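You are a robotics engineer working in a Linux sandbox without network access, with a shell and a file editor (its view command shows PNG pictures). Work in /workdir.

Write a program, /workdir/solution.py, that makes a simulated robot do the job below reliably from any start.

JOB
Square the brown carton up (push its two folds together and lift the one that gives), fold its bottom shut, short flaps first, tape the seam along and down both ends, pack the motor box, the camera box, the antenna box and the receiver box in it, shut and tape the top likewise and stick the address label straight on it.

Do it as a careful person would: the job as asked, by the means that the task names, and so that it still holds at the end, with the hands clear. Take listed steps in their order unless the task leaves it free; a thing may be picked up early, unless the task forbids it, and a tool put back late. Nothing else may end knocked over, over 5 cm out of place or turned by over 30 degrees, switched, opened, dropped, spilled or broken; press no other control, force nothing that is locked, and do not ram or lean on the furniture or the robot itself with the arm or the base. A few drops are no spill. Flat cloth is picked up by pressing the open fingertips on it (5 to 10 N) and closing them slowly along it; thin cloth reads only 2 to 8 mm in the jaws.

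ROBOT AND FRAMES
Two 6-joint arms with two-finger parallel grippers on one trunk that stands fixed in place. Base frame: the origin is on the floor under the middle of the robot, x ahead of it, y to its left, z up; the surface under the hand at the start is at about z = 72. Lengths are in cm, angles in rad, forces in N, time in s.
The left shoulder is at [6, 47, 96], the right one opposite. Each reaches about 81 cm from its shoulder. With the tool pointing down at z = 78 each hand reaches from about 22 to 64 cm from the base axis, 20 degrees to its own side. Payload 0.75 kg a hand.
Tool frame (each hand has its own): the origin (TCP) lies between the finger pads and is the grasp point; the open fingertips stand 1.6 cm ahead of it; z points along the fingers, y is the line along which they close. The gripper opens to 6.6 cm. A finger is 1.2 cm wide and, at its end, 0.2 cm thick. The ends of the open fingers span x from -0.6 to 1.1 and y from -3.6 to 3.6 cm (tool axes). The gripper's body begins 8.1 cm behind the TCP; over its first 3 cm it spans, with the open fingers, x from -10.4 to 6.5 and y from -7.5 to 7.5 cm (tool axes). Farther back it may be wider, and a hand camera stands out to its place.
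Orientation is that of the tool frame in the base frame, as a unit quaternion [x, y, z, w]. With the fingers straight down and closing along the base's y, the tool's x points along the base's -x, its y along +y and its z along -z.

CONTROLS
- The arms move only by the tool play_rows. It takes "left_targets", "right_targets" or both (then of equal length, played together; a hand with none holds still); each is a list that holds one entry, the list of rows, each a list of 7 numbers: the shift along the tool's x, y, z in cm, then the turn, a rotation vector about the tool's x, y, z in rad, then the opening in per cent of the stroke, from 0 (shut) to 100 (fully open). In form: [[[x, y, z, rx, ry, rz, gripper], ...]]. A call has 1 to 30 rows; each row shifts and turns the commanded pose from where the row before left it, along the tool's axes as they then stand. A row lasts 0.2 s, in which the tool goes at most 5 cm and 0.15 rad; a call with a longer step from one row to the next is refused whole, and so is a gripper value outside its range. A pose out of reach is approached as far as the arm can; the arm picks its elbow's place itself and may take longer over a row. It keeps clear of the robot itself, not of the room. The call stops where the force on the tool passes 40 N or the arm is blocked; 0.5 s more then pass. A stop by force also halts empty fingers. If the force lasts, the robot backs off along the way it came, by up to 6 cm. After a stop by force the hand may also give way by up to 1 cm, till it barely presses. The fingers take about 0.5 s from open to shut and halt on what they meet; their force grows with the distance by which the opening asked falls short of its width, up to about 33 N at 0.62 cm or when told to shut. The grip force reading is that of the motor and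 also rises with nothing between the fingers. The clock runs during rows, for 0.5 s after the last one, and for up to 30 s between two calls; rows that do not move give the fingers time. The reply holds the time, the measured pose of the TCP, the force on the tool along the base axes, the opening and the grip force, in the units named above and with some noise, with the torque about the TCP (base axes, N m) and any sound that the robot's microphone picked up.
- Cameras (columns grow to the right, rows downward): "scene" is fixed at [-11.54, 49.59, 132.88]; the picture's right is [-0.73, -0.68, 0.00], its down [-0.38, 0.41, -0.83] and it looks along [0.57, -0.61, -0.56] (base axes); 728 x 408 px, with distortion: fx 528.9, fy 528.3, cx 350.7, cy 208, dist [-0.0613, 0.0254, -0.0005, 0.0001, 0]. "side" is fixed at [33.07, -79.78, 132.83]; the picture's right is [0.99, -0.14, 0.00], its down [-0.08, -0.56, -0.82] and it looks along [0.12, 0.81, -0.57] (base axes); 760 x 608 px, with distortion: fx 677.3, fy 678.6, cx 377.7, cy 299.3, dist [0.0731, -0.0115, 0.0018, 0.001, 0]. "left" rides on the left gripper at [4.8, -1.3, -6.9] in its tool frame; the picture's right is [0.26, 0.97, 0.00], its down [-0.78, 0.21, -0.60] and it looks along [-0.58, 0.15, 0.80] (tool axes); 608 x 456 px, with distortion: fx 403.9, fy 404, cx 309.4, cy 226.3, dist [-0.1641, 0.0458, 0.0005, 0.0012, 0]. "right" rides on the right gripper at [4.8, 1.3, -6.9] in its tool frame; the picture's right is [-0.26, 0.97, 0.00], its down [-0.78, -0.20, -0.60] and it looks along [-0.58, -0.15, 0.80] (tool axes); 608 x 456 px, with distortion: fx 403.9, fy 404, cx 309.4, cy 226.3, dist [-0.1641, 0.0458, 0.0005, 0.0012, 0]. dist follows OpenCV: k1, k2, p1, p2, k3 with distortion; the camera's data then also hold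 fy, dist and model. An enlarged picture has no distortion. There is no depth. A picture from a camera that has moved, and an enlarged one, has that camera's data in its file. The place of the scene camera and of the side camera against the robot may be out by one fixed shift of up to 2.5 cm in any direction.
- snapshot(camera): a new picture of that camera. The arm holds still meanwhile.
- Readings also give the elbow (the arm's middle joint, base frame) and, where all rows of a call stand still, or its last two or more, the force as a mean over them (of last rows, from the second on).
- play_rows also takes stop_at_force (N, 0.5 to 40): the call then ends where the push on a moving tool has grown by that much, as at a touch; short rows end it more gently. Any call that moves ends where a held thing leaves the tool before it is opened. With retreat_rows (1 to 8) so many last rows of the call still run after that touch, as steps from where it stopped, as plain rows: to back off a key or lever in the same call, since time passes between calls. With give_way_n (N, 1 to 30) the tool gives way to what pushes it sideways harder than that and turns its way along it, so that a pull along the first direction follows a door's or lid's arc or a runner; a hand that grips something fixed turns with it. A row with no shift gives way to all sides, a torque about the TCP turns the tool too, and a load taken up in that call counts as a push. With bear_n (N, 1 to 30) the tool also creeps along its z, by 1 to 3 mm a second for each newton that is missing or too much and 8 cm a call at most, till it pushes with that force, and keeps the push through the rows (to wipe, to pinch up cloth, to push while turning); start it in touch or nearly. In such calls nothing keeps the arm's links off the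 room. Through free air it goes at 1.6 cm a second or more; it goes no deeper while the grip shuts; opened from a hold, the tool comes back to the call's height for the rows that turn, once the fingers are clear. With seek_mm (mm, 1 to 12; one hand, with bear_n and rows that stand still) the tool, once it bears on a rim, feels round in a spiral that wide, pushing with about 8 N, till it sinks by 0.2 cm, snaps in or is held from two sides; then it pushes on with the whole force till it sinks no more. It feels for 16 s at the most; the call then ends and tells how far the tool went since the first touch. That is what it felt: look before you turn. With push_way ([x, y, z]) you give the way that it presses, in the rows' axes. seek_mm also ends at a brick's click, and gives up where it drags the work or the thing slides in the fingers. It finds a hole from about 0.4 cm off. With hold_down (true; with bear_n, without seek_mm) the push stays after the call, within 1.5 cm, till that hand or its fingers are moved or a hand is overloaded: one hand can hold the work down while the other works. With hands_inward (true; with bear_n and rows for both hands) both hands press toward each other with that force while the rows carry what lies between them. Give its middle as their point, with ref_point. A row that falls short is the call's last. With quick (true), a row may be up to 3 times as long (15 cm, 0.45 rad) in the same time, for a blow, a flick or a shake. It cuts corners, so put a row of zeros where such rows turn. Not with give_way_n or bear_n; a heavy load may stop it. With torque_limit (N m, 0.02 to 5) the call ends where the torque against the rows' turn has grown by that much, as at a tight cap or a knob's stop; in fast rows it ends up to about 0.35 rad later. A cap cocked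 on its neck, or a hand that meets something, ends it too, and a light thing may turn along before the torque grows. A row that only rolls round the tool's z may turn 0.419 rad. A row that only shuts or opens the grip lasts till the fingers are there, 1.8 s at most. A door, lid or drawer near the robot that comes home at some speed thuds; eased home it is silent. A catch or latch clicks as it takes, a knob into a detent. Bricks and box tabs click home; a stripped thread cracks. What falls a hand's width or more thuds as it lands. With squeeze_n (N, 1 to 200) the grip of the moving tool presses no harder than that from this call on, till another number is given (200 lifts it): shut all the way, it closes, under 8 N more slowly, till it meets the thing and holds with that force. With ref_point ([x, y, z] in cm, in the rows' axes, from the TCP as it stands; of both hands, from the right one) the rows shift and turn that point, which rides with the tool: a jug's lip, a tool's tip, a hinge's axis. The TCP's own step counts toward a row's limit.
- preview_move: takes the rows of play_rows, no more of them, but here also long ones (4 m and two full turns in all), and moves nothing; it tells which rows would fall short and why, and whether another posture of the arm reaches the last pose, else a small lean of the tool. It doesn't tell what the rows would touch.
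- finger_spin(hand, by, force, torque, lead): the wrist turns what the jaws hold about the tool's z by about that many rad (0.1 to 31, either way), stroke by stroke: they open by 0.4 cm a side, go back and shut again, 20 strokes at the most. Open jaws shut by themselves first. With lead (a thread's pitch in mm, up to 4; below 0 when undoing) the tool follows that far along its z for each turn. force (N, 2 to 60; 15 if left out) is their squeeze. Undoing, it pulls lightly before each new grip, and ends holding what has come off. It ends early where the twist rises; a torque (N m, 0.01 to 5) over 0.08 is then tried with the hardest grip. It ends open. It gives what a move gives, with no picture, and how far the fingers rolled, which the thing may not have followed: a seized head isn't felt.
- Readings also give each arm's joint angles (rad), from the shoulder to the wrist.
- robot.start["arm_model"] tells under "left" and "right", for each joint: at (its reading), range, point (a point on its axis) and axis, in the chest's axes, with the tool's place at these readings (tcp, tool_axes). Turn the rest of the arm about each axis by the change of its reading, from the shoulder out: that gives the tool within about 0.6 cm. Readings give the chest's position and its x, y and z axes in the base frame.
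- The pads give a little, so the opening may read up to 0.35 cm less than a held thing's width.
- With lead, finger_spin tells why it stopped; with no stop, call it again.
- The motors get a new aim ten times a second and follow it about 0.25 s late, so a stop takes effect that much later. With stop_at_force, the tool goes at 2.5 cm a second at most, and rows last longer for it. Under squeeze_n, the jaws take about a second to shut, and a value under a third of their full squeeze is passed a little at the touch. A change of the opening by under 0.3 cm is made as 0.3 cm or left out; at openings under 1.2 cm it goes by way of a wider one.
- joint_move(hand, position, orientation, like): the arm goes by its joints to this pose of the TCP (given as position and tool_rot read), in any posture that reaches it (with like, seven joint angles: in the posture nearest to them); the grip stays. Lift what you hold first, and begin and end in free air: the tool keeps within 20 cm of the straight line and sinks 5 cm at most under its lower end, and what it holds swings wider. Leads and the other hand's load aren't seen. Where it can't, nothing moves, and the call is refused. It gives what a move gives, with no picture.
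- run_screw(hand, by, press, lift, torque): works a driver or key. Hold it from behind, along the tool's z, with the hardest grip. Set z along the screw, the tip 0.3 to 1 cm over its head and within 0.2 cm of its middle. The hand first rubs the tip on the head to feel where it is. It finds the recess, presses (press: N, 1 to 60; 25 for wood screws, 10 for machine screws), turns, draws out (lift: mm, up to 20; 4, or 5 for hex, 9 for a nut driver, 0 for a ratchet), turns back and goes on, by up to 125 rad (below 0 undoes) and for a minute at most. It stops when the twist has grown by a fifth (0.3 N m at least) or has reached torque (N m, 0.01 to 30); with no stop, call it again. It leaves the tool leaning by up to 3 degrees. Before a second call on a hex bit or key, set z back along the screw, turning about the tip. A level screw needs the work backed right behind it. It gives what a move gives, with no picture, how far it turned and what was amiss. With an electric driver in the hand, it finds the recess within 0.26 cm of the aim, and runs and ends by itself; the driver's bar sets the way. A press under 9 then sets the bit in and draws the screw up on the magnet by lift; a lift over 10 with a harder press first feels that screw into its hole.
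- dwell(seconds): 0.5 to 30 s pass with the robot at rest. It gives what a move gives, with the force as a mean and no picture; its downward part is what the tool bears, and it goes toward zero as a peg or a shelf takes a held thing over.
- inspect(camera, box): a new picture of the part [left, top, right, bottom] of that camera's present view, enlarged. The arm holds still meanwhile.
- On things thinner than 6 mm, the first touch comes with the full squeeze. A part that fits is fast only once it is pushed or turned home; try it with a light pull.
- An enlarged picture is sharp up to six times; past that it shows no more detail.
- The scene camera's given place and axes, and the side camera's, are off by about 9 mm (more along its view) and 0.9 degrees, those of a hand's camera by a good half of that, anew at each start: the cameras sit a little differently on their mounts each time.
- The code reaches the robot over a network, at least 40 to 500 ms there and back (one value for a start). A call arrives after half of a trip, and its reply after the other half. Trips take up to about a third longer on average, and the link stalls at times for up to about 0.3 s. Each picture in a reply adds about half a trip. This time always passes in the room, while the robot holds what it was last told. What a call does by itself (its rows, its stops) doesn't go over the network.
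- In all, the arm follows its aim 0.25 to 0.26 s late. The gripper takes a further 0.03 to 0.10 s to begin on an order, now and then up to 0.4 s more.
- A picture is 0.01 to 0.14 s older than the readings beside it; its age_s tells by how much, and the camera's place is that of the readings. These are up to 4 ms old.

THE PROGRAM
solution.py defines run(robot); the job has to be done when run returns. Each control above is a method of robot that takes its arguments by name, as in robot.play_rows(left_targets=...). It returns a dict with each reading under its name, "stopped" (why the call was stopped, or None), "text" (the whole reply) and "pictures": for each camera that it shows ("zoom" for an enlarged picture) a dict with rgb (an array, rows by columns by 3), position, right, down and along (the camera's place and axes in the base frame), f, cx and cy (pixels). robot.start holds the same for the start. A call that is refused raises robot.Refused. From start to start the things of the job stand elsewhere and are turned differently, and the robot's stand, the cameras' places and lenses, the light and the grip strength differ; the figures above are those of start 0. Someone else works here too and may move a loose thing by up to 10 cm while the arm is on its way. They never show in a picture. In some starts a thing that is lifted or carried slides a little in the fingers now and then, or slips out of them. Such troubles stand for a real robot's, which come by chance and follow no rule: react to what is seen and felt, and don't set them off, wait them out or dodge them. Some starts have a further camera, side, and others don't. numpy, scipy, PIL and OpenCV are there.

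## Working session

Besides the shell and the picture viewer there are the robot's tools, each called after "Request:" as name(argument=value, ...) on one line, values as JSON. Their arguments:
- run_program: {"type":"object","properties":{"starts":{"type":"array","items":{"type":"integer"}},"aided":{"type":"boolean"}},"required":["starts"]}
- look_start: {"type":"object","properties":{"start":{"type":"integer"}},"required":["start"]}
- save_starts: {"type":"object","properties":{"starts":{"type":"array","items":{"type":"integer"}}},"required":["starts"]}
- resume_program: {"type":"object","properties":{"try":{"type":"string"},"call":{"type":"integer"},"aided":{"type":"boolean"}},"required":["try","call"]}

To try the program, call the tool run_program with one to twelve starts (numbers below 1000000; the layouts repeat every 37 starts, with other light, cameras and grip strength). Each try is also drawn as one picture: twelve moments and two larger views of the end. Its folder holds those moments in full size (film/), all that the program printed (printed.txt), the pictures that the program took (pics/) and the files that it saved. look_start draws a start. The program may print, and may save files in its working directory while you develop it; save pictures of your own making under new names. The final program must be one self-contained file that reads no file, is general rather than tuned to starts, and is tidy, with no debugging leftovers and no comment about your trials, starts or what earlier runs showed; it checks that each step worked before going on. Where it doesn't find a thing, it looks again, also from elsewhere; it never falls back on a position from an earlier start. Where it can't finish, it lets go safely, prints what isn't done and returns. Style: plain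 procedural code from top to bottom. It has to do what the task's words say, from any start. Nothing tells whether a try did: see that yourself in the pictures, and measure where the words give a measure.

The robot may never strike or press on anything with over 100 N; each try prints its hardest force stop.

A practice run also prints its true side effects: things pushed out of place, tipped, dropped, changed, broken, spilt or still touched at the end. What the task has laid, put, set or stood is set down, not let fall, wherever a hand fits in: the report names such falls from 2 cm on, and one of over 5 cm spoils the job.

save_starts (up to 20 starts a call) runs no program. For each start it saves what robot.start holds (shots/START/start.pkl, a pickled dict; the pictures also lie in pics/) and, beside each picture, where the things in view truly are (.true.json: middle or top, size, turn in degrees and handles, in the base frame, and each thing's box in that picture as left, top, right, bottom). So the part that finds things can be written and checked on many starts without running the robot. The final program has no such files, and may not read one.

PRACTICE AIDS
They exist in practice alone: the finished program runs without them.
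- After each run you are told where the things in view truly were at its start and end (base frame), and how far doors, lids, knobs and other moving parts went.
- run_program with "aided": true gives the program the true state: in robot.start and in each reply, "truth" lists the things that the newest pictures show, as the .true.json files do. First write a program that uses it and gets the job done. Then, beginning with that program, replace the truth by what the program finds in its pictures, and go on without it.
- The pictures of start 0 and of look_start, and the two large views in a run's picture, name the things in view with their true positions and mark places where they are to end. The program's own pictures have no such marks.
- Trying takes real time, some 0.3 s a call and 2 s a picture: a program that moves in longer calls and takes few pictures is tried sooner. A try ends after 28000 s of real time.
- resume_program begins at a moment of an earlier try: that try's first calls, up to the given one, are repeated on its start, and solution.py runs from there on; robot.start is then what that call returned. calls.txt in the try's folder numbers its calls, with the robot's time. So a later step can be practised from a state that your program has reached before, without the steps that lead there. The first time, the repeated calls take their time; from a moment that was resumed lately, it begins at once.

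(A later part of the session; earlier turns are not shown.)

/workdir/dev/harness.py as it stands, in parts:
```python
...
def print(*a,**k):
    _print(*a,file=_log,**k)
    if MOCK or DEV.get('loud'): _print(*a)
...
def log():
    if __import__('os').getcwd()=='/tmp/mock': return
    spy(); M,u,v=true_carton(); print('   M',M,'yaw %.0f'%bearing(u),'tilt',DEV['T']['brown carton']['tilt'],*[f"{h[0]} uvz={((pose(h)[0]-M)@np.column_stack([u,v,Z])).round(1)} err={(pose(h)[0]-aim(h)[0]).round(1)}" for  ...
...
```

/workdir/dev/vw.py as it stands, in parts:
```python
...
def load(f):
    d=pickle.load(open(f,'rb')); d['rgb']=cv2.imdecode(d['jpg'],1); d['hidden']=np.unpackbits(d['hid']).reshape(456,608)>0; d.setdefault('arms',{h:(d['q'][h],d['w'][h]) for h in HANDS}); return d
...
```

View /workdir/v/a.jpg

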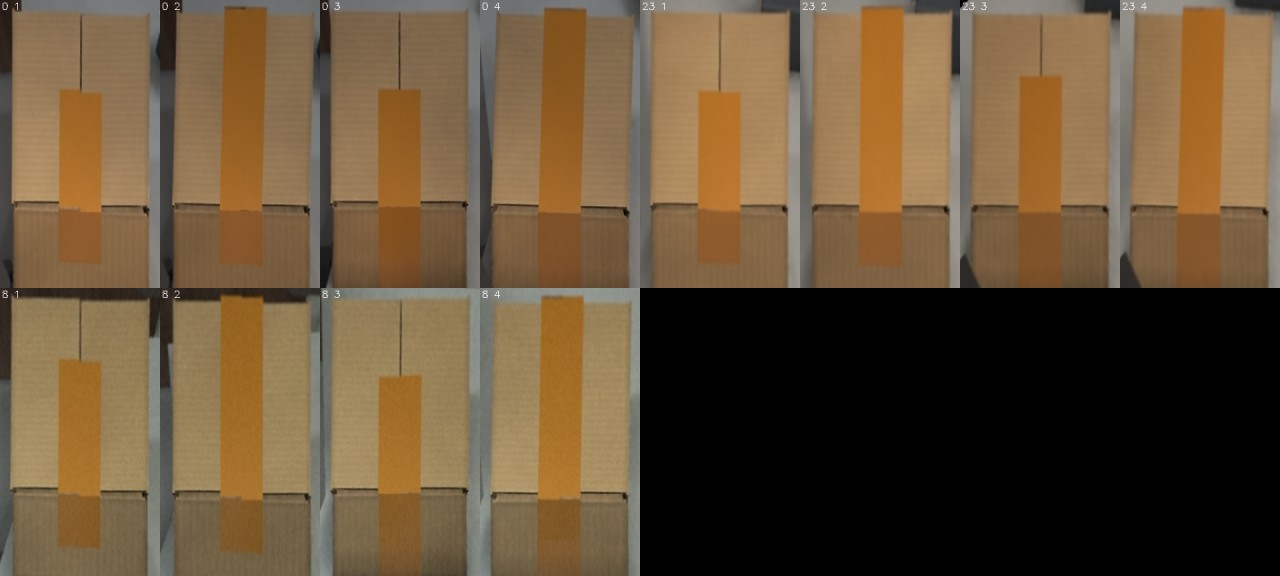

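```bash
cd /workdir/dev && cat > t28.py <<'P'
from ld import *
c=pickle.load(open('/workdir/runs/135_start33/ck_end.pkl','rb')); print(c['T']['red tape gun']); print(c['JOB']['gun home'],c['JOB']['gun'])
P
./ex t28.py; cd ..; W=200 dev/lg 135_start33 "CHECKPOINT tape_half2" | tail -18; grep -A2 "TROUBLE 665" runs/135_start33/log.txt | cut -c1-200 | tail -2; ls runs/135_start33/pics | grep -v json | tail -32 | tr '\n' ' '; python3 - <<'P'
import cv2,numpy as np,glob,os
fs=sorted(glob.glob('/workdir/runs/135_start33/pics/*.png'),key=lambda f:int(os.path.basename(f).split('_')[0]))
sc=[f for f in fs if 'scene' in f][-5:-3]; r=[f for f in fs if 'right' in f][-5:-1]
ims=[cv2.resize(cv2.imread(f),(560,400)) for f in sc+r]
cv2.imwrite('/workdir/v/a.jpg',np.vstack([np.hstack(ims[:3]),np.hstack(ims[3:])]))
P
```

```text
{'name': 'red tape gun', 'centre': [55.2, -30.0, 74.7], 'size': [30.7, 12.5, 5.8], 'yaw': -80.0, 'tilt': 176, 'foot_top_z': [70.7, 78.8], 'handles': [[55.3, -20.5, 74.1]], 'at': 754.0}
(array([ 42.09, -55.91,  74.9 ]), np.float64(-14.384380208594614)) (array([ 53.85, -30.5 ,  74.9 ]), np.float64(-95.46272180904398))
tape half: the tape gun is not to be seen
711.5 carton x 39.2 y -10.1 yaw -93.8 N90 R95 F90 L95 err [ 0.3 -0.3 0.1] yaw -0.8 q=0.87
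724.0 find_gun gun NOT FOUND q=-0.37
728.5 find_gun gun NOT FOUND q=0.79
735.7 gun err [17.2 1.8] yaw -179.5 q=0.52 (old)
742.4 find_gun gun NOT FOUND q=0.01
TROUBLE 742.4 call 377 tape_half:1779 > take_gun:1671 the tape gun is no longer where it was
tape half: the tape gun is no longer where it was
755.5 carton x 39.2 y -10.1 yaw -94.1 N90 R95 F90 L95 err [ 0.3 -0.3 0.1] yaw -1.1 q=0.88
765.1 find_gun gun NOT FOUND q=-0.43
768.7 find_gun gun NOT FOUND q=0.28
770.4 find_gun gun NOT FOUND q=0.56
771.8 find_gun gun NOT FOUND q=0.56
TROUBLE 771.8 call 394 tape_half:1779 > take_gun:1666 > locate_gun:1637 > locate:986 the tape gun is not to be seen
tape half: the tape gun is not to be seen
carton [46.5, -10.4, 84.6] 87.0 90 Bb=90.6 Fb=90.4 Lb=93.8 Rb=96.8
Stopped, because the tape gun is not to be seen. Not done: taping the bottom, packing the boxes, shutting the top, taping the top, sticking the label on.
CHECKPOINT end call 398 t=778.7 real=1014
   at t=665.4 l p=[39.5 -2.2 94.9] p-aim=[0. 0. 0.] lag=[0 0 0 0 0 0] F=[-1. -0. -0.] w=4.98
   at t=665.4 r p=[ 44.8 -46.6 106.1] p-aim=[0. 0. 0.] lag=[0 0 0 0 0 0] F=[-0.  0.  0.] w=0.0
336_right.png 338_right.png 350_right.png 356_scene.png 359_scene.png 361_scene.png 363_scene.png 365_scene.png 367_scene.png 369_scene.png 371_scene.png 374_scene.png 378_scene.png 383_left.png 384_right.png 389_right.png 391_right.png 393_right.png 397_right.png 398_scene.png 403_left.png 404_right.png 409_right.png 411_right.png 414_right.png 418_right.png 419_scene.png 425_left.png 426_right.png 431_right.png 433_right.png 436_scene.png 
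```

View /workdir/v/a.jpg

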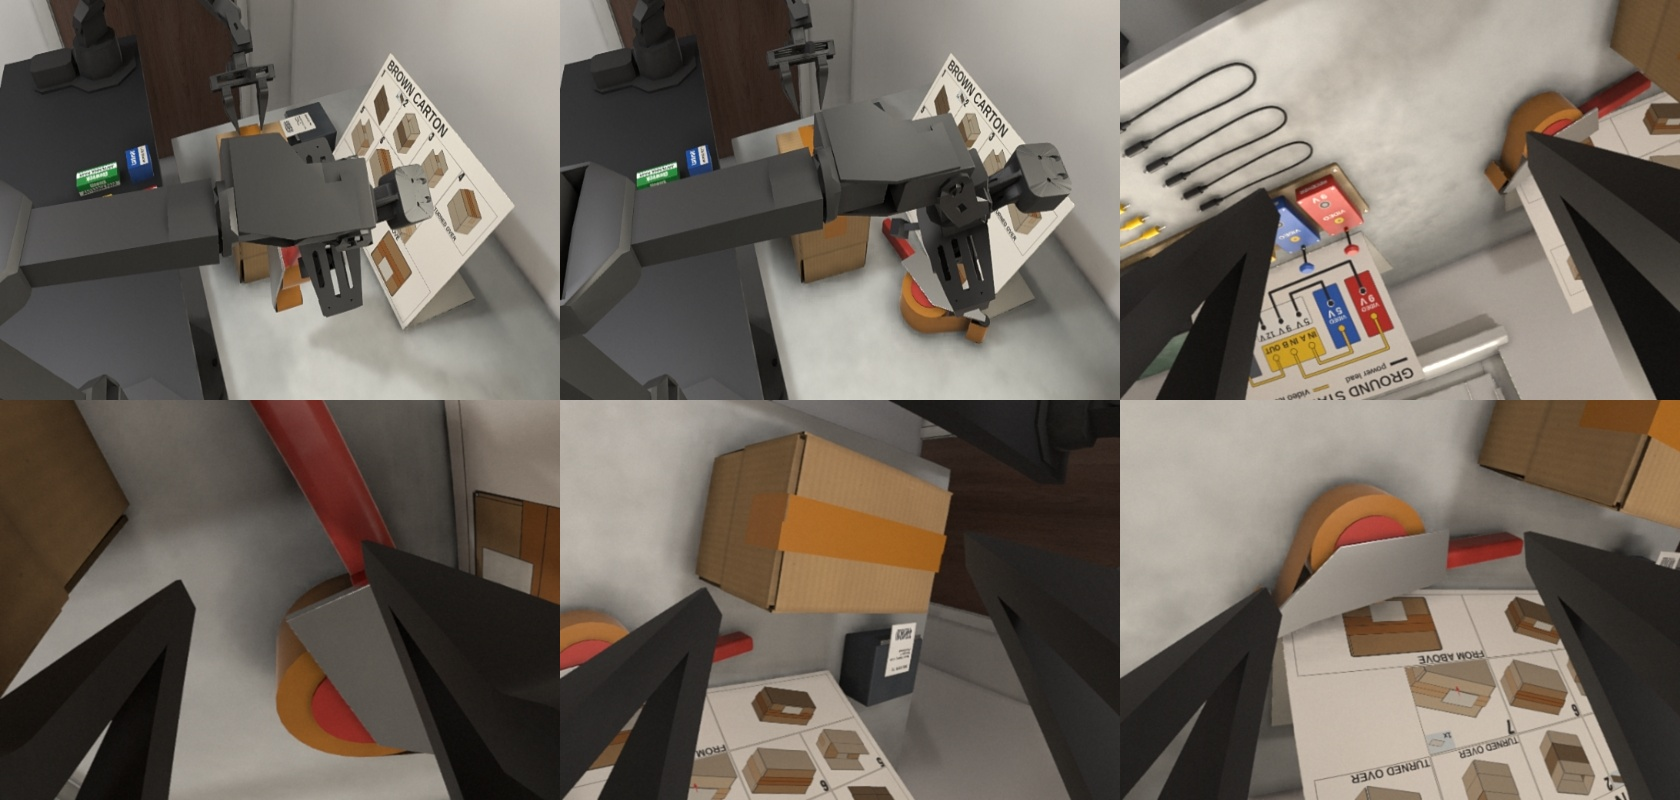

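```bash
cd /workdir && python3 - <<'P'
import re,glob,collections,numpy as np
D=collections.defaultdict(list)
for f in sorted(glob.glob('runs/12[47]_*/log.txt')+glob.glob('runs/135_*/log.txt')):
    prev=None
    for l in open(f):
        l=l.strip()
        if l.startswith('CHECKPOINT'): step=l.split()[1]
        m=re.search(r'carton +x (\S+) y (\S+) yaw (\S+).*err \[(.*?)\] yaw (\S+)',l)
        if m: prev=(float(m[3]),m[4].split()[:2],m[5])
        m=re.match(r'tw eased plan (\S+) true-plan (\S+) hands-aim (\S+) span (\S+)',l)
        if m:
            k=(step,int(round(prev[0]/90)),round(float(m[1])/10)*10); D[k].append((float(m[2]),float(m[4])))
            if abs(float(m[2]))>7 or float(m[4])>0.9: print(f[5:-8],k,m[2],m[3],m[4],prev)
for k,v in sorted(D.items()):
    v=np.array(v)
    if len(v)>3: print(k,len(v),'err %.1f±%.1f span %.1f±%.1f'%(v[:,0].mean(),v[:,0].std(),v[:,1].mean(),v[:,1].std()))
P
```

```text
124_start10 ('tape_half2', -2, 90) -77.0 -0.6 -0.4 (-168.5, ['0.5', '0.1'], '2.5')
124_start10 ('tape_half2', -2, 90) -13.0 -2.7 1.4 (-165.8, ['0.9', '-0.5'], '1.2')
124_start10 ('pack_box1', -1, 90) 26.0 -1.1 -0.2 (-90.1, ['2.4', '0.'], '-1.1')
124_start10 ('pack_box1', -1, 90) 31.0 -0.7 -0.4 (-88.7, ['3.3', '-0.'], '-2.7')
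124_start17 ('tape_half4', -3, 190) -9.6 -3.0 2.3 (-270.9, ['0.', '-0.2'], '1.1')
124_start23 ('tape_half2', -3, 190) -6.6 -1.1 1.7 (-265.9, ['0.4', '-0.4'], '1.1')
124_start24 ('tape_half2', -2, 90) -9.0 -0.1 0.5 (-165.3, ['0.8', '0.8'], '2.7')
124_start24 ('pack_box1', -1, 90) 0.0 1.7 1.0 (-89.9, ['4.5', '0.5'], '1.1')
124_start27 ('tape_half2', -2, 90) -9.0 -1.2 1.2 (-166.2, ['1.1', '0.5'], '0.8')
124_start28 ('tape_half2', -3, 190) -8.6 -2.5 2.0 (-269.0, ['0.4', '-0.3'], '1.0')
127_start0 ('pack_box3', -1, 90) 22.0 -0.5 0.1 (-82.8, ['-0.1', '0.6'], '0.2')
127_start0 ('pack_box4', -1, 90) 23.0 -0.9 -0.1 (-82.3, ['-0.1', '0.5'], '0.7')
127_start10 ('tape_half2', -2, 90) -65.0 -0.6 -0.4 (-166.6, ['0.3', '0.2'], '1.4')
127_start10 ('tape_half4', -2, 90) -14.0 -3.9 1.1 (-167.6, ['0.3', '0.1'], '1.4')
127_start11 ('tape_half2', -2, 90) -16.0 -3.6 1.9 (-165.4, ['0.9', '0.5'], '2.6')
127_start14 ('tape_half2', -3, 190) -8.6 -1.8 2.0 (-276.6, ['-0.2', '-0.1'], '0.4')
127_start14 ('tape_half4', -2, 90) -8.0 -1.5 0.5 (-168.6, ['0.1', '0.4'], '0.4')
127_start15 ('tape_half4', -2, 90) -15.0 -4.0 1.4 (-166.9, ['0.9', '0.4'], '1.1')
127_start16 ('tape_half2', -3, 190) -7.6 -1.4 1.7 (-270.2, ['0.', '-0.5'], '-0.2')
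127_start16 ('tape_half2', -2, 90) -9.0 -1.6 0.8 (-165.5, ['0.4', '0.3'], '2.5')
127_start16 ('tape_half4', -3, 190) -9.6 -2.7 2.2 (-275.3, ['0.', '-0.4'], '0.7')
127_start16 ('tape_half4', -2, 90) -13.0 -4.4 0.8 (-167.2, ['-0.1', '0.'], '0.8')
127_start21 ('tape_half2', -3, 190) -6.6 -1.1 1.6 (-270.4, ['0.', '-0.1'], '0.6')
127_start21 ('tape_half4', -3, 190) -11.6 -4.7 2.1 (-274.6, ['0.1', '0.4'], '0.4')
127_start21 ('tape_half4', -2, 90) -8.0 -2.7 0.4 (-168.3, ['0.2', '0.4'], '1.7')
127_start33 ('tape_half2', -3, 190) -6.6 -0.5 1.5 (-270.5, ['-0.3', '-0.6'], '-0.5')
135_start0 ('tape_half2', -2, 90) -10.0 -1.3 0.6 (-166.9, ['-0.', '0.8'], '2.1')
135_start11 ('tape_half2', -2, 90) -15.0 -1.3 1.6 (-166.8, ['0.8', '0.6'], '2.2')
135_start15 ('tape_half2', -3, 190) -49.6 -1.6 0.8 (-272.7, ['0.7', '-0.1'], '0.3')
135_start24 ('tape_half2', -2, 90) -9.0 -0.9 0.3 (-165.7, ['0.4', '0.9'], '3.3')
135_start24 ('tape_half4', -3, 190) -9.6 -2.6 2.0 (-274.5, ['0.6', '0.3'], '0.5')
135_start24 ('tape_half4', -2, 90) -8.0 -1.4 1.1 (-165.6, ['0.7', '0.8'], '2.4')
135_start31 ('tape_half2', -2, 90) -64.0 0.7 -0.7 (-163.1, ['-0.2', '0.4'], '4.9')
135_start33 ('tape_half2', -3, 190) -8.6 -2.1 1.5 (-271.0, ['-0.2', '-0.6'], '0.0')
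135_start6 ('tape_half4', -2, 90) -9.0 -1.8 0.8 (-169.6, ['0.3', '0.2'], '0.4')
135_start8 ('tape_half2', -3, 190) -12.6 -2.8 4.0 (-268.7, ['-0.2', '-0.6'], '1.3')
135_start8 ('tape_half4', -3, 190) -9.6 -2.5 2.3 (-272.1, ['-0.', '-0.5'], '-0.1')
('fold_flaps1', -1, 90) 4 err -3.2±0.8 span -0.2±0.1
('fold_flaps2', -1, 90) 12 err -2.0±0.8 span -0.3±0.2
('pack_box1', -1, 90) 6 err 9.2±13.9 span 0.0±0.5
('tape_half2', -3, 190) 24 err -5.6±9.8 span 0.6±1.2
('tape_half2', -2, 90) 28 err -13.3±19.6 span 0.5±0.6
('tape_half2', -2, 190) 9 err -0.3±0.5 span -0.3±0.1
('tape_half2', -1, 90) 8 err -2.1±1.1 span -0.3±0.2
('tape_half4', -3, 190) 15 err -5.1±3.7 span 0.6±1.1
('tape_half4', -2, 90) 15 err -8.2±3.1 span 0.6±0.3
('tape_half4', -2, 190) 7 err -1.3±0.5 span -0.0±0.1
('tape_half4', -1, 90) 7 err -2.0±0.9 span -0.3±0.2
```

```bash
cd /workdir; cp -r src bak/src_1650; wc -l src/*.py; cat src/1_core.py
```

```text
  513 src/1_core.py
  257 src/2_sight.py
  167 src/3_things.py
   74 src/4_find.py
  146 src/5_boxes.py
  205 src/6_square.py
  166 src/7_turn.py
   98 src/8_flaps.py
  157 src/9_tape.py
   46 src/9a_pack.py
  152 src/9b_label.py
   87 src/9c_job.py
 2068 total
"""Put up a flat carton, tape its bottom, pack four boxes, tape its top and label it.

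Lengths are in cm and forces in N. A hand's pose is (place of the fingertips, tool axes as columns).
On the carton, u runs along the seam toward the right hand and v across it, away from the robot.
"""
import itertools
import re
from functools import partial

import cv2
import numpy as np
from scipy.optimize import least_squares, minimize
from scipy.spatial import cKDTree
from scipy.spatial.transform import Rotation

HANDS = ("left", "right")
OTHER = {"left": "right", "right": "left"}
SIDE = {"left": -1.0, "right": 1.0}
X, Y, Z = np.eye(3)
NONE = np.zeros(3)

TABLE = 72.0
DECK, DECK_FRONT = 83.3, 20.0
OPEN, TIP = 6.6, 1.6
UPPER_ARM, FOREARM, HAND_LENGTH, KINK = 30.58, 30.0, 21.58, 0.1962
LOWEST = np.array([-1.5, -1.815, 0.035, -3.054, -1.833, -3.054])
HIGHEST = np.array([1.8, 1.222, 3.107, 3.054, 2.199, 3.054])
STIFFNESS = np.array([66, 250, 290, 25, 100, 5]) * 100.0
FRICTION = np.array([0.0015, 0.0115, 0.0095, 0.004, 0.005, 0.003])
FLANGE = np.array([[0.0, 0, 1], [0, 1, 0], [-1, 0, 0]])
REST = np.array([0.25, -0.35, 1.9, 0.0, 1.3, 0.25])

LINK = {}    # the robot and its last reply
ARM = {}     # for each hand: its aim, its calibration and what it holds
WORLD = {}   # for each thing: the blocks (middle, axes, half sizes) that the arms keep clear of
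JOB = {}     # where the things were last seen and how far the work has got


class Trouble(Exception):
    """A step did not go as planned."""


# ---------------------------------------------------------------- geometry

def vec(*values):
    return np.array(values, float)


def unit(v):
    return v / np.linalg.norm(v)


def norm(v):
    return float(np.linalg.norm(v))


def sin(degrees):
    return np.sin(np.radians(degrees))


def cos(degrees):
    return np.cos(np.radians(degrees))


def heading(degrees):
    return vec(cos(degrees), sin(degrees), 0)


def bearing(v):
    return float(np.degrees(np.arctan2(v[1], v[0])))


def wrap(degrees, period=360):
    return (degrees + period / 2) % period - period / 2


def turn(axis, degrees):
    return cv2.Rodrigues(unit(axis) * np.radians(degrees))[0]


def turn_of(axes):
    return Rotation.from_matrix(axes).as_rotvec()


def frame(along, closing):
    """Tool axes with the fingers pointing `along` and closing about the way of `closing`."""
    z = unit(along)
    y = unit(closing - z * (closing @ z))
    return np.column_stack([np.cross(y, z), y, z])


def block(middle, axes, size):
    return np.asarray(middle, float), axes, np.asarray(size, float) / 2


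def corners(part):
    middle, axes, half = part
    return middle + (np.array(list(itertools.product((-1, 1), repeat=3))) * half) @ axes.T


def skin(low, high, step=1.3):
    """Points on the faces of an upright block."""
    lines = [np.linspace(a, b, int((b - a) / step) + 2) for a, b in zip(low, high)]
    points = np.stack(np.meshgrid(*lines), -1).reshape(-1, 3)
    return points[(np.isclose(points, low) | np.isclose(points, high)).any(1)]


def distance(points, part):
    middle, axes, half = part
    beyond = np.abs((points - middle) @ axes) - half
    return np.linalg.norm(np.maximum(beyond, 0), axis=-1) + np.minimum(beyond.max(-1), 0)


# ---------------------------------------------------------------- the arms

def shoulder(hand):
    return vec(6, -47 * SIDE[hand], 96)


def about(axis, angle):
    return cv2.Rodrigues(axis * angle)[0]


def chain(hand, q):
    """The fingertips, the tool's axes, and a point and the axis of each joint."""
    s, base = SIDE[hand], shoulder(hand)
    waist = about(Z, s * q[0])
    elbow = base + waist @ about(Y, q[1] + KINK) @ Z * UPPER_ARM
    forearm = waist @ about(Y, q[1] + q[2] - np.pi / 2)
    wrist = elbow + FOREARM * forearm[:, 0]
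    rolled = forearm @ about(X, s * q[3])
    flange = rolled @ about(Y, q[4]) @ about(X, s * q[5])
    points = np.array([base, base, elbow, wrist, wrist, wrist])
    axes = np.array([s * Z, waist[:, 1], waist[:, 1], s * forearm[:, 0], rolled[:, 1], s * flange[:, 0]])
    return wrist + HAND_LENGTH * flange[:, 0], flange @ FLANGE, points, axes


def forward(hand, q):
    return chain(hand, q)[:2]


def levers(hand, q, point=NONE):
    """How a point of the tool moves and how the tool turns with each joint."""
    tip, tool, points, axes = chain(hand, q)
    return np.cross(axes, tip + tool @ point - points).T, axes.T


def inverse(hand, tip, tool, near=None):
    """Joint angles for a pose, or None where it lies out of reach or past a joint's limit."""
    s = SIDE[hand]
    wrist = tip - HAND_LENGTH * tool[:, 2] - shoulder(hand)
    reach, radius = norm(wrist), np.hypot(wrist[0], wrist[1])
    if not 10 < reach < UPPER_ARM + FOREARM - 0.4:
        return None
    waist = np.arctan2(wrist[1], wrist[0])
    lift = np.arctan2(radius, wrist[2]) - np.arccos((UPPER_ARM**2 + reach**2 - FOREARM**2) / (2 * UPPER_ARM * reach))
    dip = np.arctan2(UPPER_ARM * np.cos(lift) - wrist[2], radius - UPPER_ARM * np.sin(lift))
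    m = (about(Z, waist) @ about(Y, dip)).T @ tool @ FLANGE.T
    q = vec(s * waist, lift - KINK, dip - lift + KINK + np.pi / 2, s * np.arctan2(m[1, 0], -m[2, 0]),
            np.arccos(np.clip(m[0, 0], -1, 1)), s * np.arctan2(m[0, 1], m[0, 2]))
    jumps = near is not None and np.abs(q - near).max() > 1.2
    return None if jumps or (q < LOWEST + 0.05).any() or (q > HIGHEST - 0.05).any() else q


def ease(hand, q):
    """How far a posture stays from the limits of reach, of the joints and of a straight wrist."""
    stretch = UPPER_ARM + FOREARM - norm(chain(hand, q)[2][3] - shoulder(hand))
    return min((q - LOWEST).min(), (HIGHEST - q).min(), q[4] - 0.1, stretch / 10)


def effort(q0, q1):
    return norm((q1 - q0) * (1, 1, 1, 0.4, 0.4, 0.25))


def read_pose(hand):
    reply = LINK["reply"]
    tool = Rotation.from_quat(reply[hand + "_tool_rot"]).as_matrix()
    return np.array(reply[hand + "_position"]) + TIP * tool[:, 2], tool


def read_joints(hand):
    return np.array(LINK["reply"][hand + "_joint angles"])[[0, 1, 3, 4, 5, 6]]


def joints(hand):
    return read_joints(hand) + ARM[hand]["offset"]


def pose(hand):
    return forward(hand, joints(hand))


def aim(hand):
    return forward(hand, ARM[hand]["q"])


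def width(hand):
    return LINK["reply"][hand + "_width"]


def lag(hand):
    return ARM[hand]["q"] - joints(hand)


def busy(hand):
    return ARM[hand]["load"] is not None or ARM[hand]["push"].any()


def connect(robot):
    LINK.update(robot=robot, reply=robot.start, heard=[])
    WORLD["table"] = [block((0, 0, TABLE - 20), np.eye(3), (400, 400, 40))]
    WORLD["deck"] = [block((DECK_FRONT - 25, 0, DECK - 10), np.eye(3), (50, 130, 20))]
    for hand in HANDS:
        ARM[hand] = dict(offset=np.zeros(6), mount=np.zeros(6), bias=np.zeros(6), friction=FRICTION.copy(), trails=[],
                         opening=min(width(hand), OPEN), load=None, holds=None, point=NONE)
        anchor(hand)


def anchor(hand):
    """After a stop the robot takes the measured pose for its aim; follow suit."""
    ARM[hand].update(sent=read_pose(hand), q=joints(hand), way=np.zeros(6), trim=np.zeros(6), push=NONE)


# ---------------------------------------------------------------- keeping clear

def hand_shape(hand, opening):
    """The convex parts of a hand as points in the tool's axes, from the fingertips."""
    fingers = [np.array([(x * min(0.55 + 0.33 * d, 2.9), s * (opening / 2 + y), -d)
                         for d in np.arange(0, 9.4, 0.77) for x in (-1, 0, 1) for y in (0.05 * d, min(0.2 + 0.4 * d, 2.55))])
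               for s in (-1, 1)]
    lens = 1.3 * SIDE[hand]
    return fingers + [skin((-2, -7.5, -11.9), (2, 7.5, -9.3), 1.6), skin((3.5, lens - 1.2, -10.6), (6.5, lens + 1.2, -8.9)),
                      skin((-12, -2.3, -15.6), (-6.5, 2.3, -10.9), 1.9), skin((-4.3, -3, -23), (2, 3, -11), 2.5)]


SHAPES = {}
LIMB = skin((-2.5, -2.8, -3), (2.5, 2.8, 30), 3)


def body(hand, q, opening):
    """The convex parts of an arm, with what it holds, as points in the base frame."""
    key = hand, round(opening * 4) / 4
    if key not in SHAPES:
        SHAPES[key] = hand_shape(*key)
    tip, tool, points, axes = chain(hand, q)
    load = ARM[hand]["load"]
    parts = [tip + part @ tool.T for part in SHAPES[key]] + [points[2] + LIMB @ frame(points[3] - points[2], axes[1]).T]
    return parts if load is None else parts + [tip + load @ tool.T]


def gap(points, but=()):
    """The least distance from points to the table, the robot's deck and the things, but for those named."""
    parts = [part for name, parts in WORLD.items() if name not in but for part in parts]
    return min(distance(points, part).min() for part in parts)


def room(hand, q, opening, but=()):
    return gap(np.vstack(body(hand, q, opening)), but)


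def above(tip, tool, rise):
    """A pose on the way out from a pose: half upward, half backward."""
    return tip + rise * unit(Z - tool[:, 2]), tool


def clearance(hand, poses, opening, but):
    """The least room that a hand has in some poses; far below zero where it cannot take one of them."""
    qs = [inverse(hand, tip, tool) for tip, tool in poses]
    if any(q is None or ease(hand, q) < 0.06 for q in qs) or np.abs(np.diff(qs, axis=0)).max(initial=0) > 1:
        return -99.0
    if min(part[:, 2].min() for part in body(hand, qs[0], opening)[2:]) < TABLE + 0.7:
        return -99.0
    return min(room(hand, q, opening, (*but, "table")) for q in qs)


def apart(qs, openings):
    left, right = (np.vstack(body(hand, qs[hand], openings[hand])) for hand in HANDS)
    return min(cKDTree(left).query(right, distance_upper_bound=9)[0].min(), 9)


def between(hand, q0, q1, step=4.4, swing=0.13):
    """Postures on the way from q0 to q1, with no more than one row between any two."""
    count = 1
    while True:
        qs = [q0 + (q1 - q0) * k / count for k in range(count + 1)]
        poses = [forward(hand, q) for q in qs]
        worst = max(max(norm(a[0] - b[0]) / step, norm(a[1] - b[1]) / 1.414 / swing) for a, b in zip(poses, poses[1:]))
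        if worst <= 1:
            return qs[1:]
        count = int(count * worst) + 1


def detours(hand, q):
    """Postures that lie above a posture, or back from it."""
    tip, tool = forward(hand, q)
    home = unit((shoulder(hand) - tip) * (1, 1, 0))
    shifts = [7 * Z, 5 * Z - 6 * tool[:, 2], 14 * Z, 12 * Z + 10 * home, 22 * Z + 8 * home]
    found = [inverse(hand, tip + shift, tool, q) for shift in shifts]
    return [q] + [other for other in found if other is not None]


def route(hand, goal, opening, around=None):
    """A free way from the present aim to a posture; `around` is where the other arm stands, if it counts."""
    start, other = ARM[hand]["q"], OTHER[hand]
    wide = max(opening, ARM[hand]["opening"])

    def clearance(q):
        gap = 9 if around is None else apart({hand: q, other: around[0]}, {hand: wide, other: around[1]})
        return min(room(hand, q, wide), gap - 1)

    ends = [(forward(hand, q)[0], clearance(q) - 0.4) for q in (start, goal)]
    legs = {}

    def free(q):
        tip = forward(hand, q)[0]
        return clearance(q) >= min([2.2] + [gap + 0.2 * norm(tip - place) for place, gap in ends])

    def leg(a, b):
        key = a.tobytes(), b.tobytes()
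        if key not in legs:
            qs = between(hand, a, b) if norm(a - b) > 1e-6 else []
            legs[key] = qs if all(free(q) for q in qs[1::2] + qs[::2]) else None
        return legs[key]

    ways = []
    for a, b in itertools.product(detours(hand, start), detours(hand, goal)):
        high = (a + b) / 2 - vec(0, 0.45, 0.1, 0, 0, 0)
        ways += [[start, a, b, goal], [start, a, high, b, goal], [start, a, REST, b, goal]]
    for way in sorted(ways, key=lambda way: sum(map(effort, way, way[1:]))):
        if all(leg(a, b) is not None for a, b in zip(way, way[1:])):
            return [q for a, b in zip(way, way[1:]) for q in leg(a, b)] or [goal]
    return None


# ---------------------------------------------------------------- moving

def row(hand, q, opening, push):
    """The next row of play_rows, led ahead by the joints' friction and by the force that is wanted."""
    arm = ARM[hand]
    arm["way"] = np.clip(arm["way"] + (q - arm["q"]) / 0.002, -1, 1)
    lead = arm["bias"] + arm["trim"] + arm["friction"] * arm["way"] + levers(hand, q, arm["point"])[0].T @ push / STIFFNESS
    tip, tool = forward(hand, q - arm["offset"] + lead)
    was_tip, was_tool = arm["sent"]
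    shift = was_tool.T @ (tip - TIP * tool[:, 2] - was_tip + TIP * was_tool[:, 2])
    swing = turn_of(was_tool.T @ tool)
    share = min(1, 4.95 / max(norm(shift), 1e-6), 0.149 / max(norm(swing), 1e-6))
    tool = was_tool @ cv2.Rodrigues(share * swing)[0]
    tip = was_tip - TIP * was_tool[:, 2] + was_tool @ shift * share + TIP * tool[:, 2]
    arm.update(q=q, opening=opening, push=push, sent=(tip, tool))
    return [float(x) for x in (*share * shift, *share * swing, np.clip(opening / OPEN, 0, 1) * 100)]


def play(tracks, most=30, **options):
    """Play lists of (joint angles, opening, force) for one or both hands, at most so many rows to a call."""
    count = max(len(track) for track in tracks.values())
    tracks = {hand: tracks.get(hand) or [(ARM[hand]["q"], ARM[hand]["opening"], ARM[hand]["push"])] for hand in HANDS}
    done = repeats = 0
    while done < count:
        steps = range(done, min(done + most, count))
        rows = {hand + "_targets": [[row(hand, *track[min(k, len(track) - 1)]) for k in steps]] for hand, track in tracks.items()}
        reply = LINK["reply"] = LINK["robot"].play_rows(**rows, **options)
        LINK["heard"] += [line for line in reply["text"].split("\n") if line.startswith("heard")]
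        short = [hand for hand in HANDS if any(key.startswith(hand + " hand out of reach") for key in reply)]
        astray = [hand for hand in short if norm(pose(hand)[0] - aim(hand)[0]) > 1.3 or ARM[hand]["push"].any()]
        for hand in HANDS if reply["stopped"] else short:
            anchor(hand)
        if astray:
            raise Trouble(f"the {astray[0]} hand fell short of its way")
        if not reply["stopped"]:
            done += len(steps)
            continue
        carrying = any(ARM[hand]["load"] is not None and hand in reply["stopped"] for hand in HANDS)
        at = re.search(r"row (\d+)", reply["stopped"])
        repeats += 1
        if "held thing" not in reply["stopped"] or carrying or not at or repeats > 5:
            raise Trouble(reply["stopped"])
        done += int(at[1]) - 1


def straight(hand, q, targets, counts):
    """Rows along straight lines through targets (tip, tool, opening, force), or None where one is out of reach."""
    track = []
    for (tip0, tool0, _, push0), (tip1, tool1, opening, push1), count in zip(targets, targets[1:], counts):
        swing = turn_of(tool0.T @ tool1)
        for k in np.arange(1, count + 1) / count:
            q = inverse(hand, tip0 + (tip1 - tip0) * k, tool0 @ cv2.Rodrigues(swing * k)[0], q)
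            if q is None:
                return None
            track.append((q, opening, push0 + (push1 - push0) * k))
    return track


def at(tip=None, tool=None, opening=None, push=None):
    """A target; what is left out stays as it is."""
    return tip, tool, opening, push


def move(*stages, speed=3.0, swing=0.11):
    """Go straight through stages, each a target for one or both hands, at so many cm and rad a row."""
    hands = [hand for hand in HANDS if any(hand in stage for stage in stages)]
    targets = {hand: [(*aim(hand), ARM[hand]["opening"], ARM[hand]["push"])] for hand in hands}
    counts = []
    for stage in stages:
        most = 0
        for hand in hands:
            old = targets[hand][-1]
            new = tuple(was if wanted is None else wanted for was, wanted in zip(old, stage.get(hand, at())))
            targets[hand].append(new)
            most = max(most, norm(new[0] - old[0]) / speed, norm(turn_of(old[1].T @ new[1])) / swing, norm(new[3] - old[3]) / 3)
        counts.append(int(most) + 1)
    tracks = {hand: straight(hand, ARM[hand]["q"], targets[hand], counts) for hand in hands}
    if any(track is None for track in tracks.values()):
        raise Trouble("a straight move leaves the arm's reach")
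    play(tracks)


def go(hand, *target, speed=3.0, swing=0.11, **named):
    move({hand: at(*target, **named)}, speed=speed, swing=swing)


def shift(hand, by, **named):
    go(hand, aim(hand)[0] + by, **named)


def grip(hand, opening, rows=3):
    move(*[{hand: at(opening=opening)}] * rows)


def squeeze(hand, force):
    """Shut a hand, and from now on grip with no more than a force."""
    play({hand: [(ARM[hand]["q"], 0, ARM[hand]["push"])] * 6}, squeeze_n=force)


def release(hand, opening):
    ARM[hand].update(load=None, holds=None, point=NONE)
    grip(hand, opening)


def learn(hand):
    """Update the model of how far each joint trails its command, from a move in free air."""
    arm = ARM[hand]
    trail = lag(hand) + arm["bias"] + arm["friction"] * arm["way"]
    arm["trails"] = arm["trails"][-39:] + [(arm["way"].copy(), trail)]
    ways, trails = (np.array(column) for column in zip(*arm["trails"]))
    for j in range(6):
        good = (np.abs(ways[:, j]) > 0.99) & (np.abs(trails[:, j]) < 0.06)
        terms = np.vstack([np.column_stack([np.ones(good.sum()), ways[good, j]]), 0.8 * np.eye(2)])
        bias, friction = np.linalg.lstsq(terms, np.r_[trails[good, j], 0, 0.8 * FRICTION[j]], rcond=None)[0]
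        arm["bias"][j], arm["friction"][j] = bias, max(friction, 0.4 * FRICTION[j])


def travel(goals):
    """Bring hands through free air to postures; goals maps a hand to (joint angles, opening)."""
    if any(q is None for q, _ in goals.values()):
        raise Trouble("a pose is out of reach")
    now = {hand: (ARM[hand]["q"], ARM[hand]["opening"]) for hand in HANDS}
    plans = []
    if len(goals) == 2:
        ways = {hand: route(hand, *goals[hand]) for hand in HANDS}
        if all(ways.values()):
            need = min([3.5] + [apart(*({hand: end[hand][i] for hand in HANDS} for i in (0, 1))) - 0.5 for end in (now, goals)])
            openings = {hand: goals[hand][1] for hand in HANDS}
            steps = range(max(len(way) for way in ways.values()))
            if all(apart({hand: way[min(k, len(way) - 1)] for hand, way in ways.items()}, openings) >= need for k in steps):
                plans = [ways]
    for order in itertools.permutations(goals):
        if not plans:
            places = dict(now)
            for hand in order:
                plans.append({hand: route(hand, *goals[hand], places[OTHER[hand]])})
                places[hand] = goals[hand]
            plans = plans if all(way for plan in plans for way in plan.values()) else []
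    if not plans:
        raise Trouble("no free way for the arms")
    for ways in plans:
        tracks = {}
        for hand, way in ways.items():
            ARM[hand]["trim"] = np.zeros(6)
            before = way[-2] if len(way) > 1 else ARM[hand]["q"]
            tracks[hand] = [(q, goals[hand][1], NONE) for q in way[:-1] + [0.3 * before + 0.7 * way[-1], way[-1]]]
        play(tracks, most=18)
        for hand in ways:
            if norm(pose(hand)[0] - aim(hand)[0]) > 4:
                anchor(hand)
                raise Trouble(f"the {hand} hand did not get where it was sent")
            if ARM[hand]["load"] is None:
                learn(hand)


def reach(targets):
    """Travel to targets (tip, tool, opening)."""
    travel({hand: (inverse(hand, tip, tool), ARM[hand]["opening"] if opening is None else opening)
            for hand, (tip, tool, opening, _) in targets.items()})


def settle(*hands, within=0.2):
    """In free air, trim the commands till the hands stand where they are meant to."""
    for _ in range(3):
        tracks = {}
        for hand in hands:
            arm, error = ARM[hand], lag(hand)
            reaches = levers(hand, arm["q"], arm["point"])[0]
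            if norm(reaches @ error) > within or np.abs(error).max() > 0.025:
                matters = (np.linalg.norm(reaches, axis=0) * np.abs(error) > within / 3) | (np.abs(error) > 0.012)
                arm["trim"] = np.clip(arm["trim"] + 0.85 * error * matters, -0.07, 0.07)
                back = matters & (error * arm["way"] < 0)
                arm["way"] = np.where(back, 0.6 * np.sign(error), arm["way"])
                tracks[hand] = [(arm["q"], arm["opening"], arm["push"])]
        if not tracks:
            return
        play(tracks)
```

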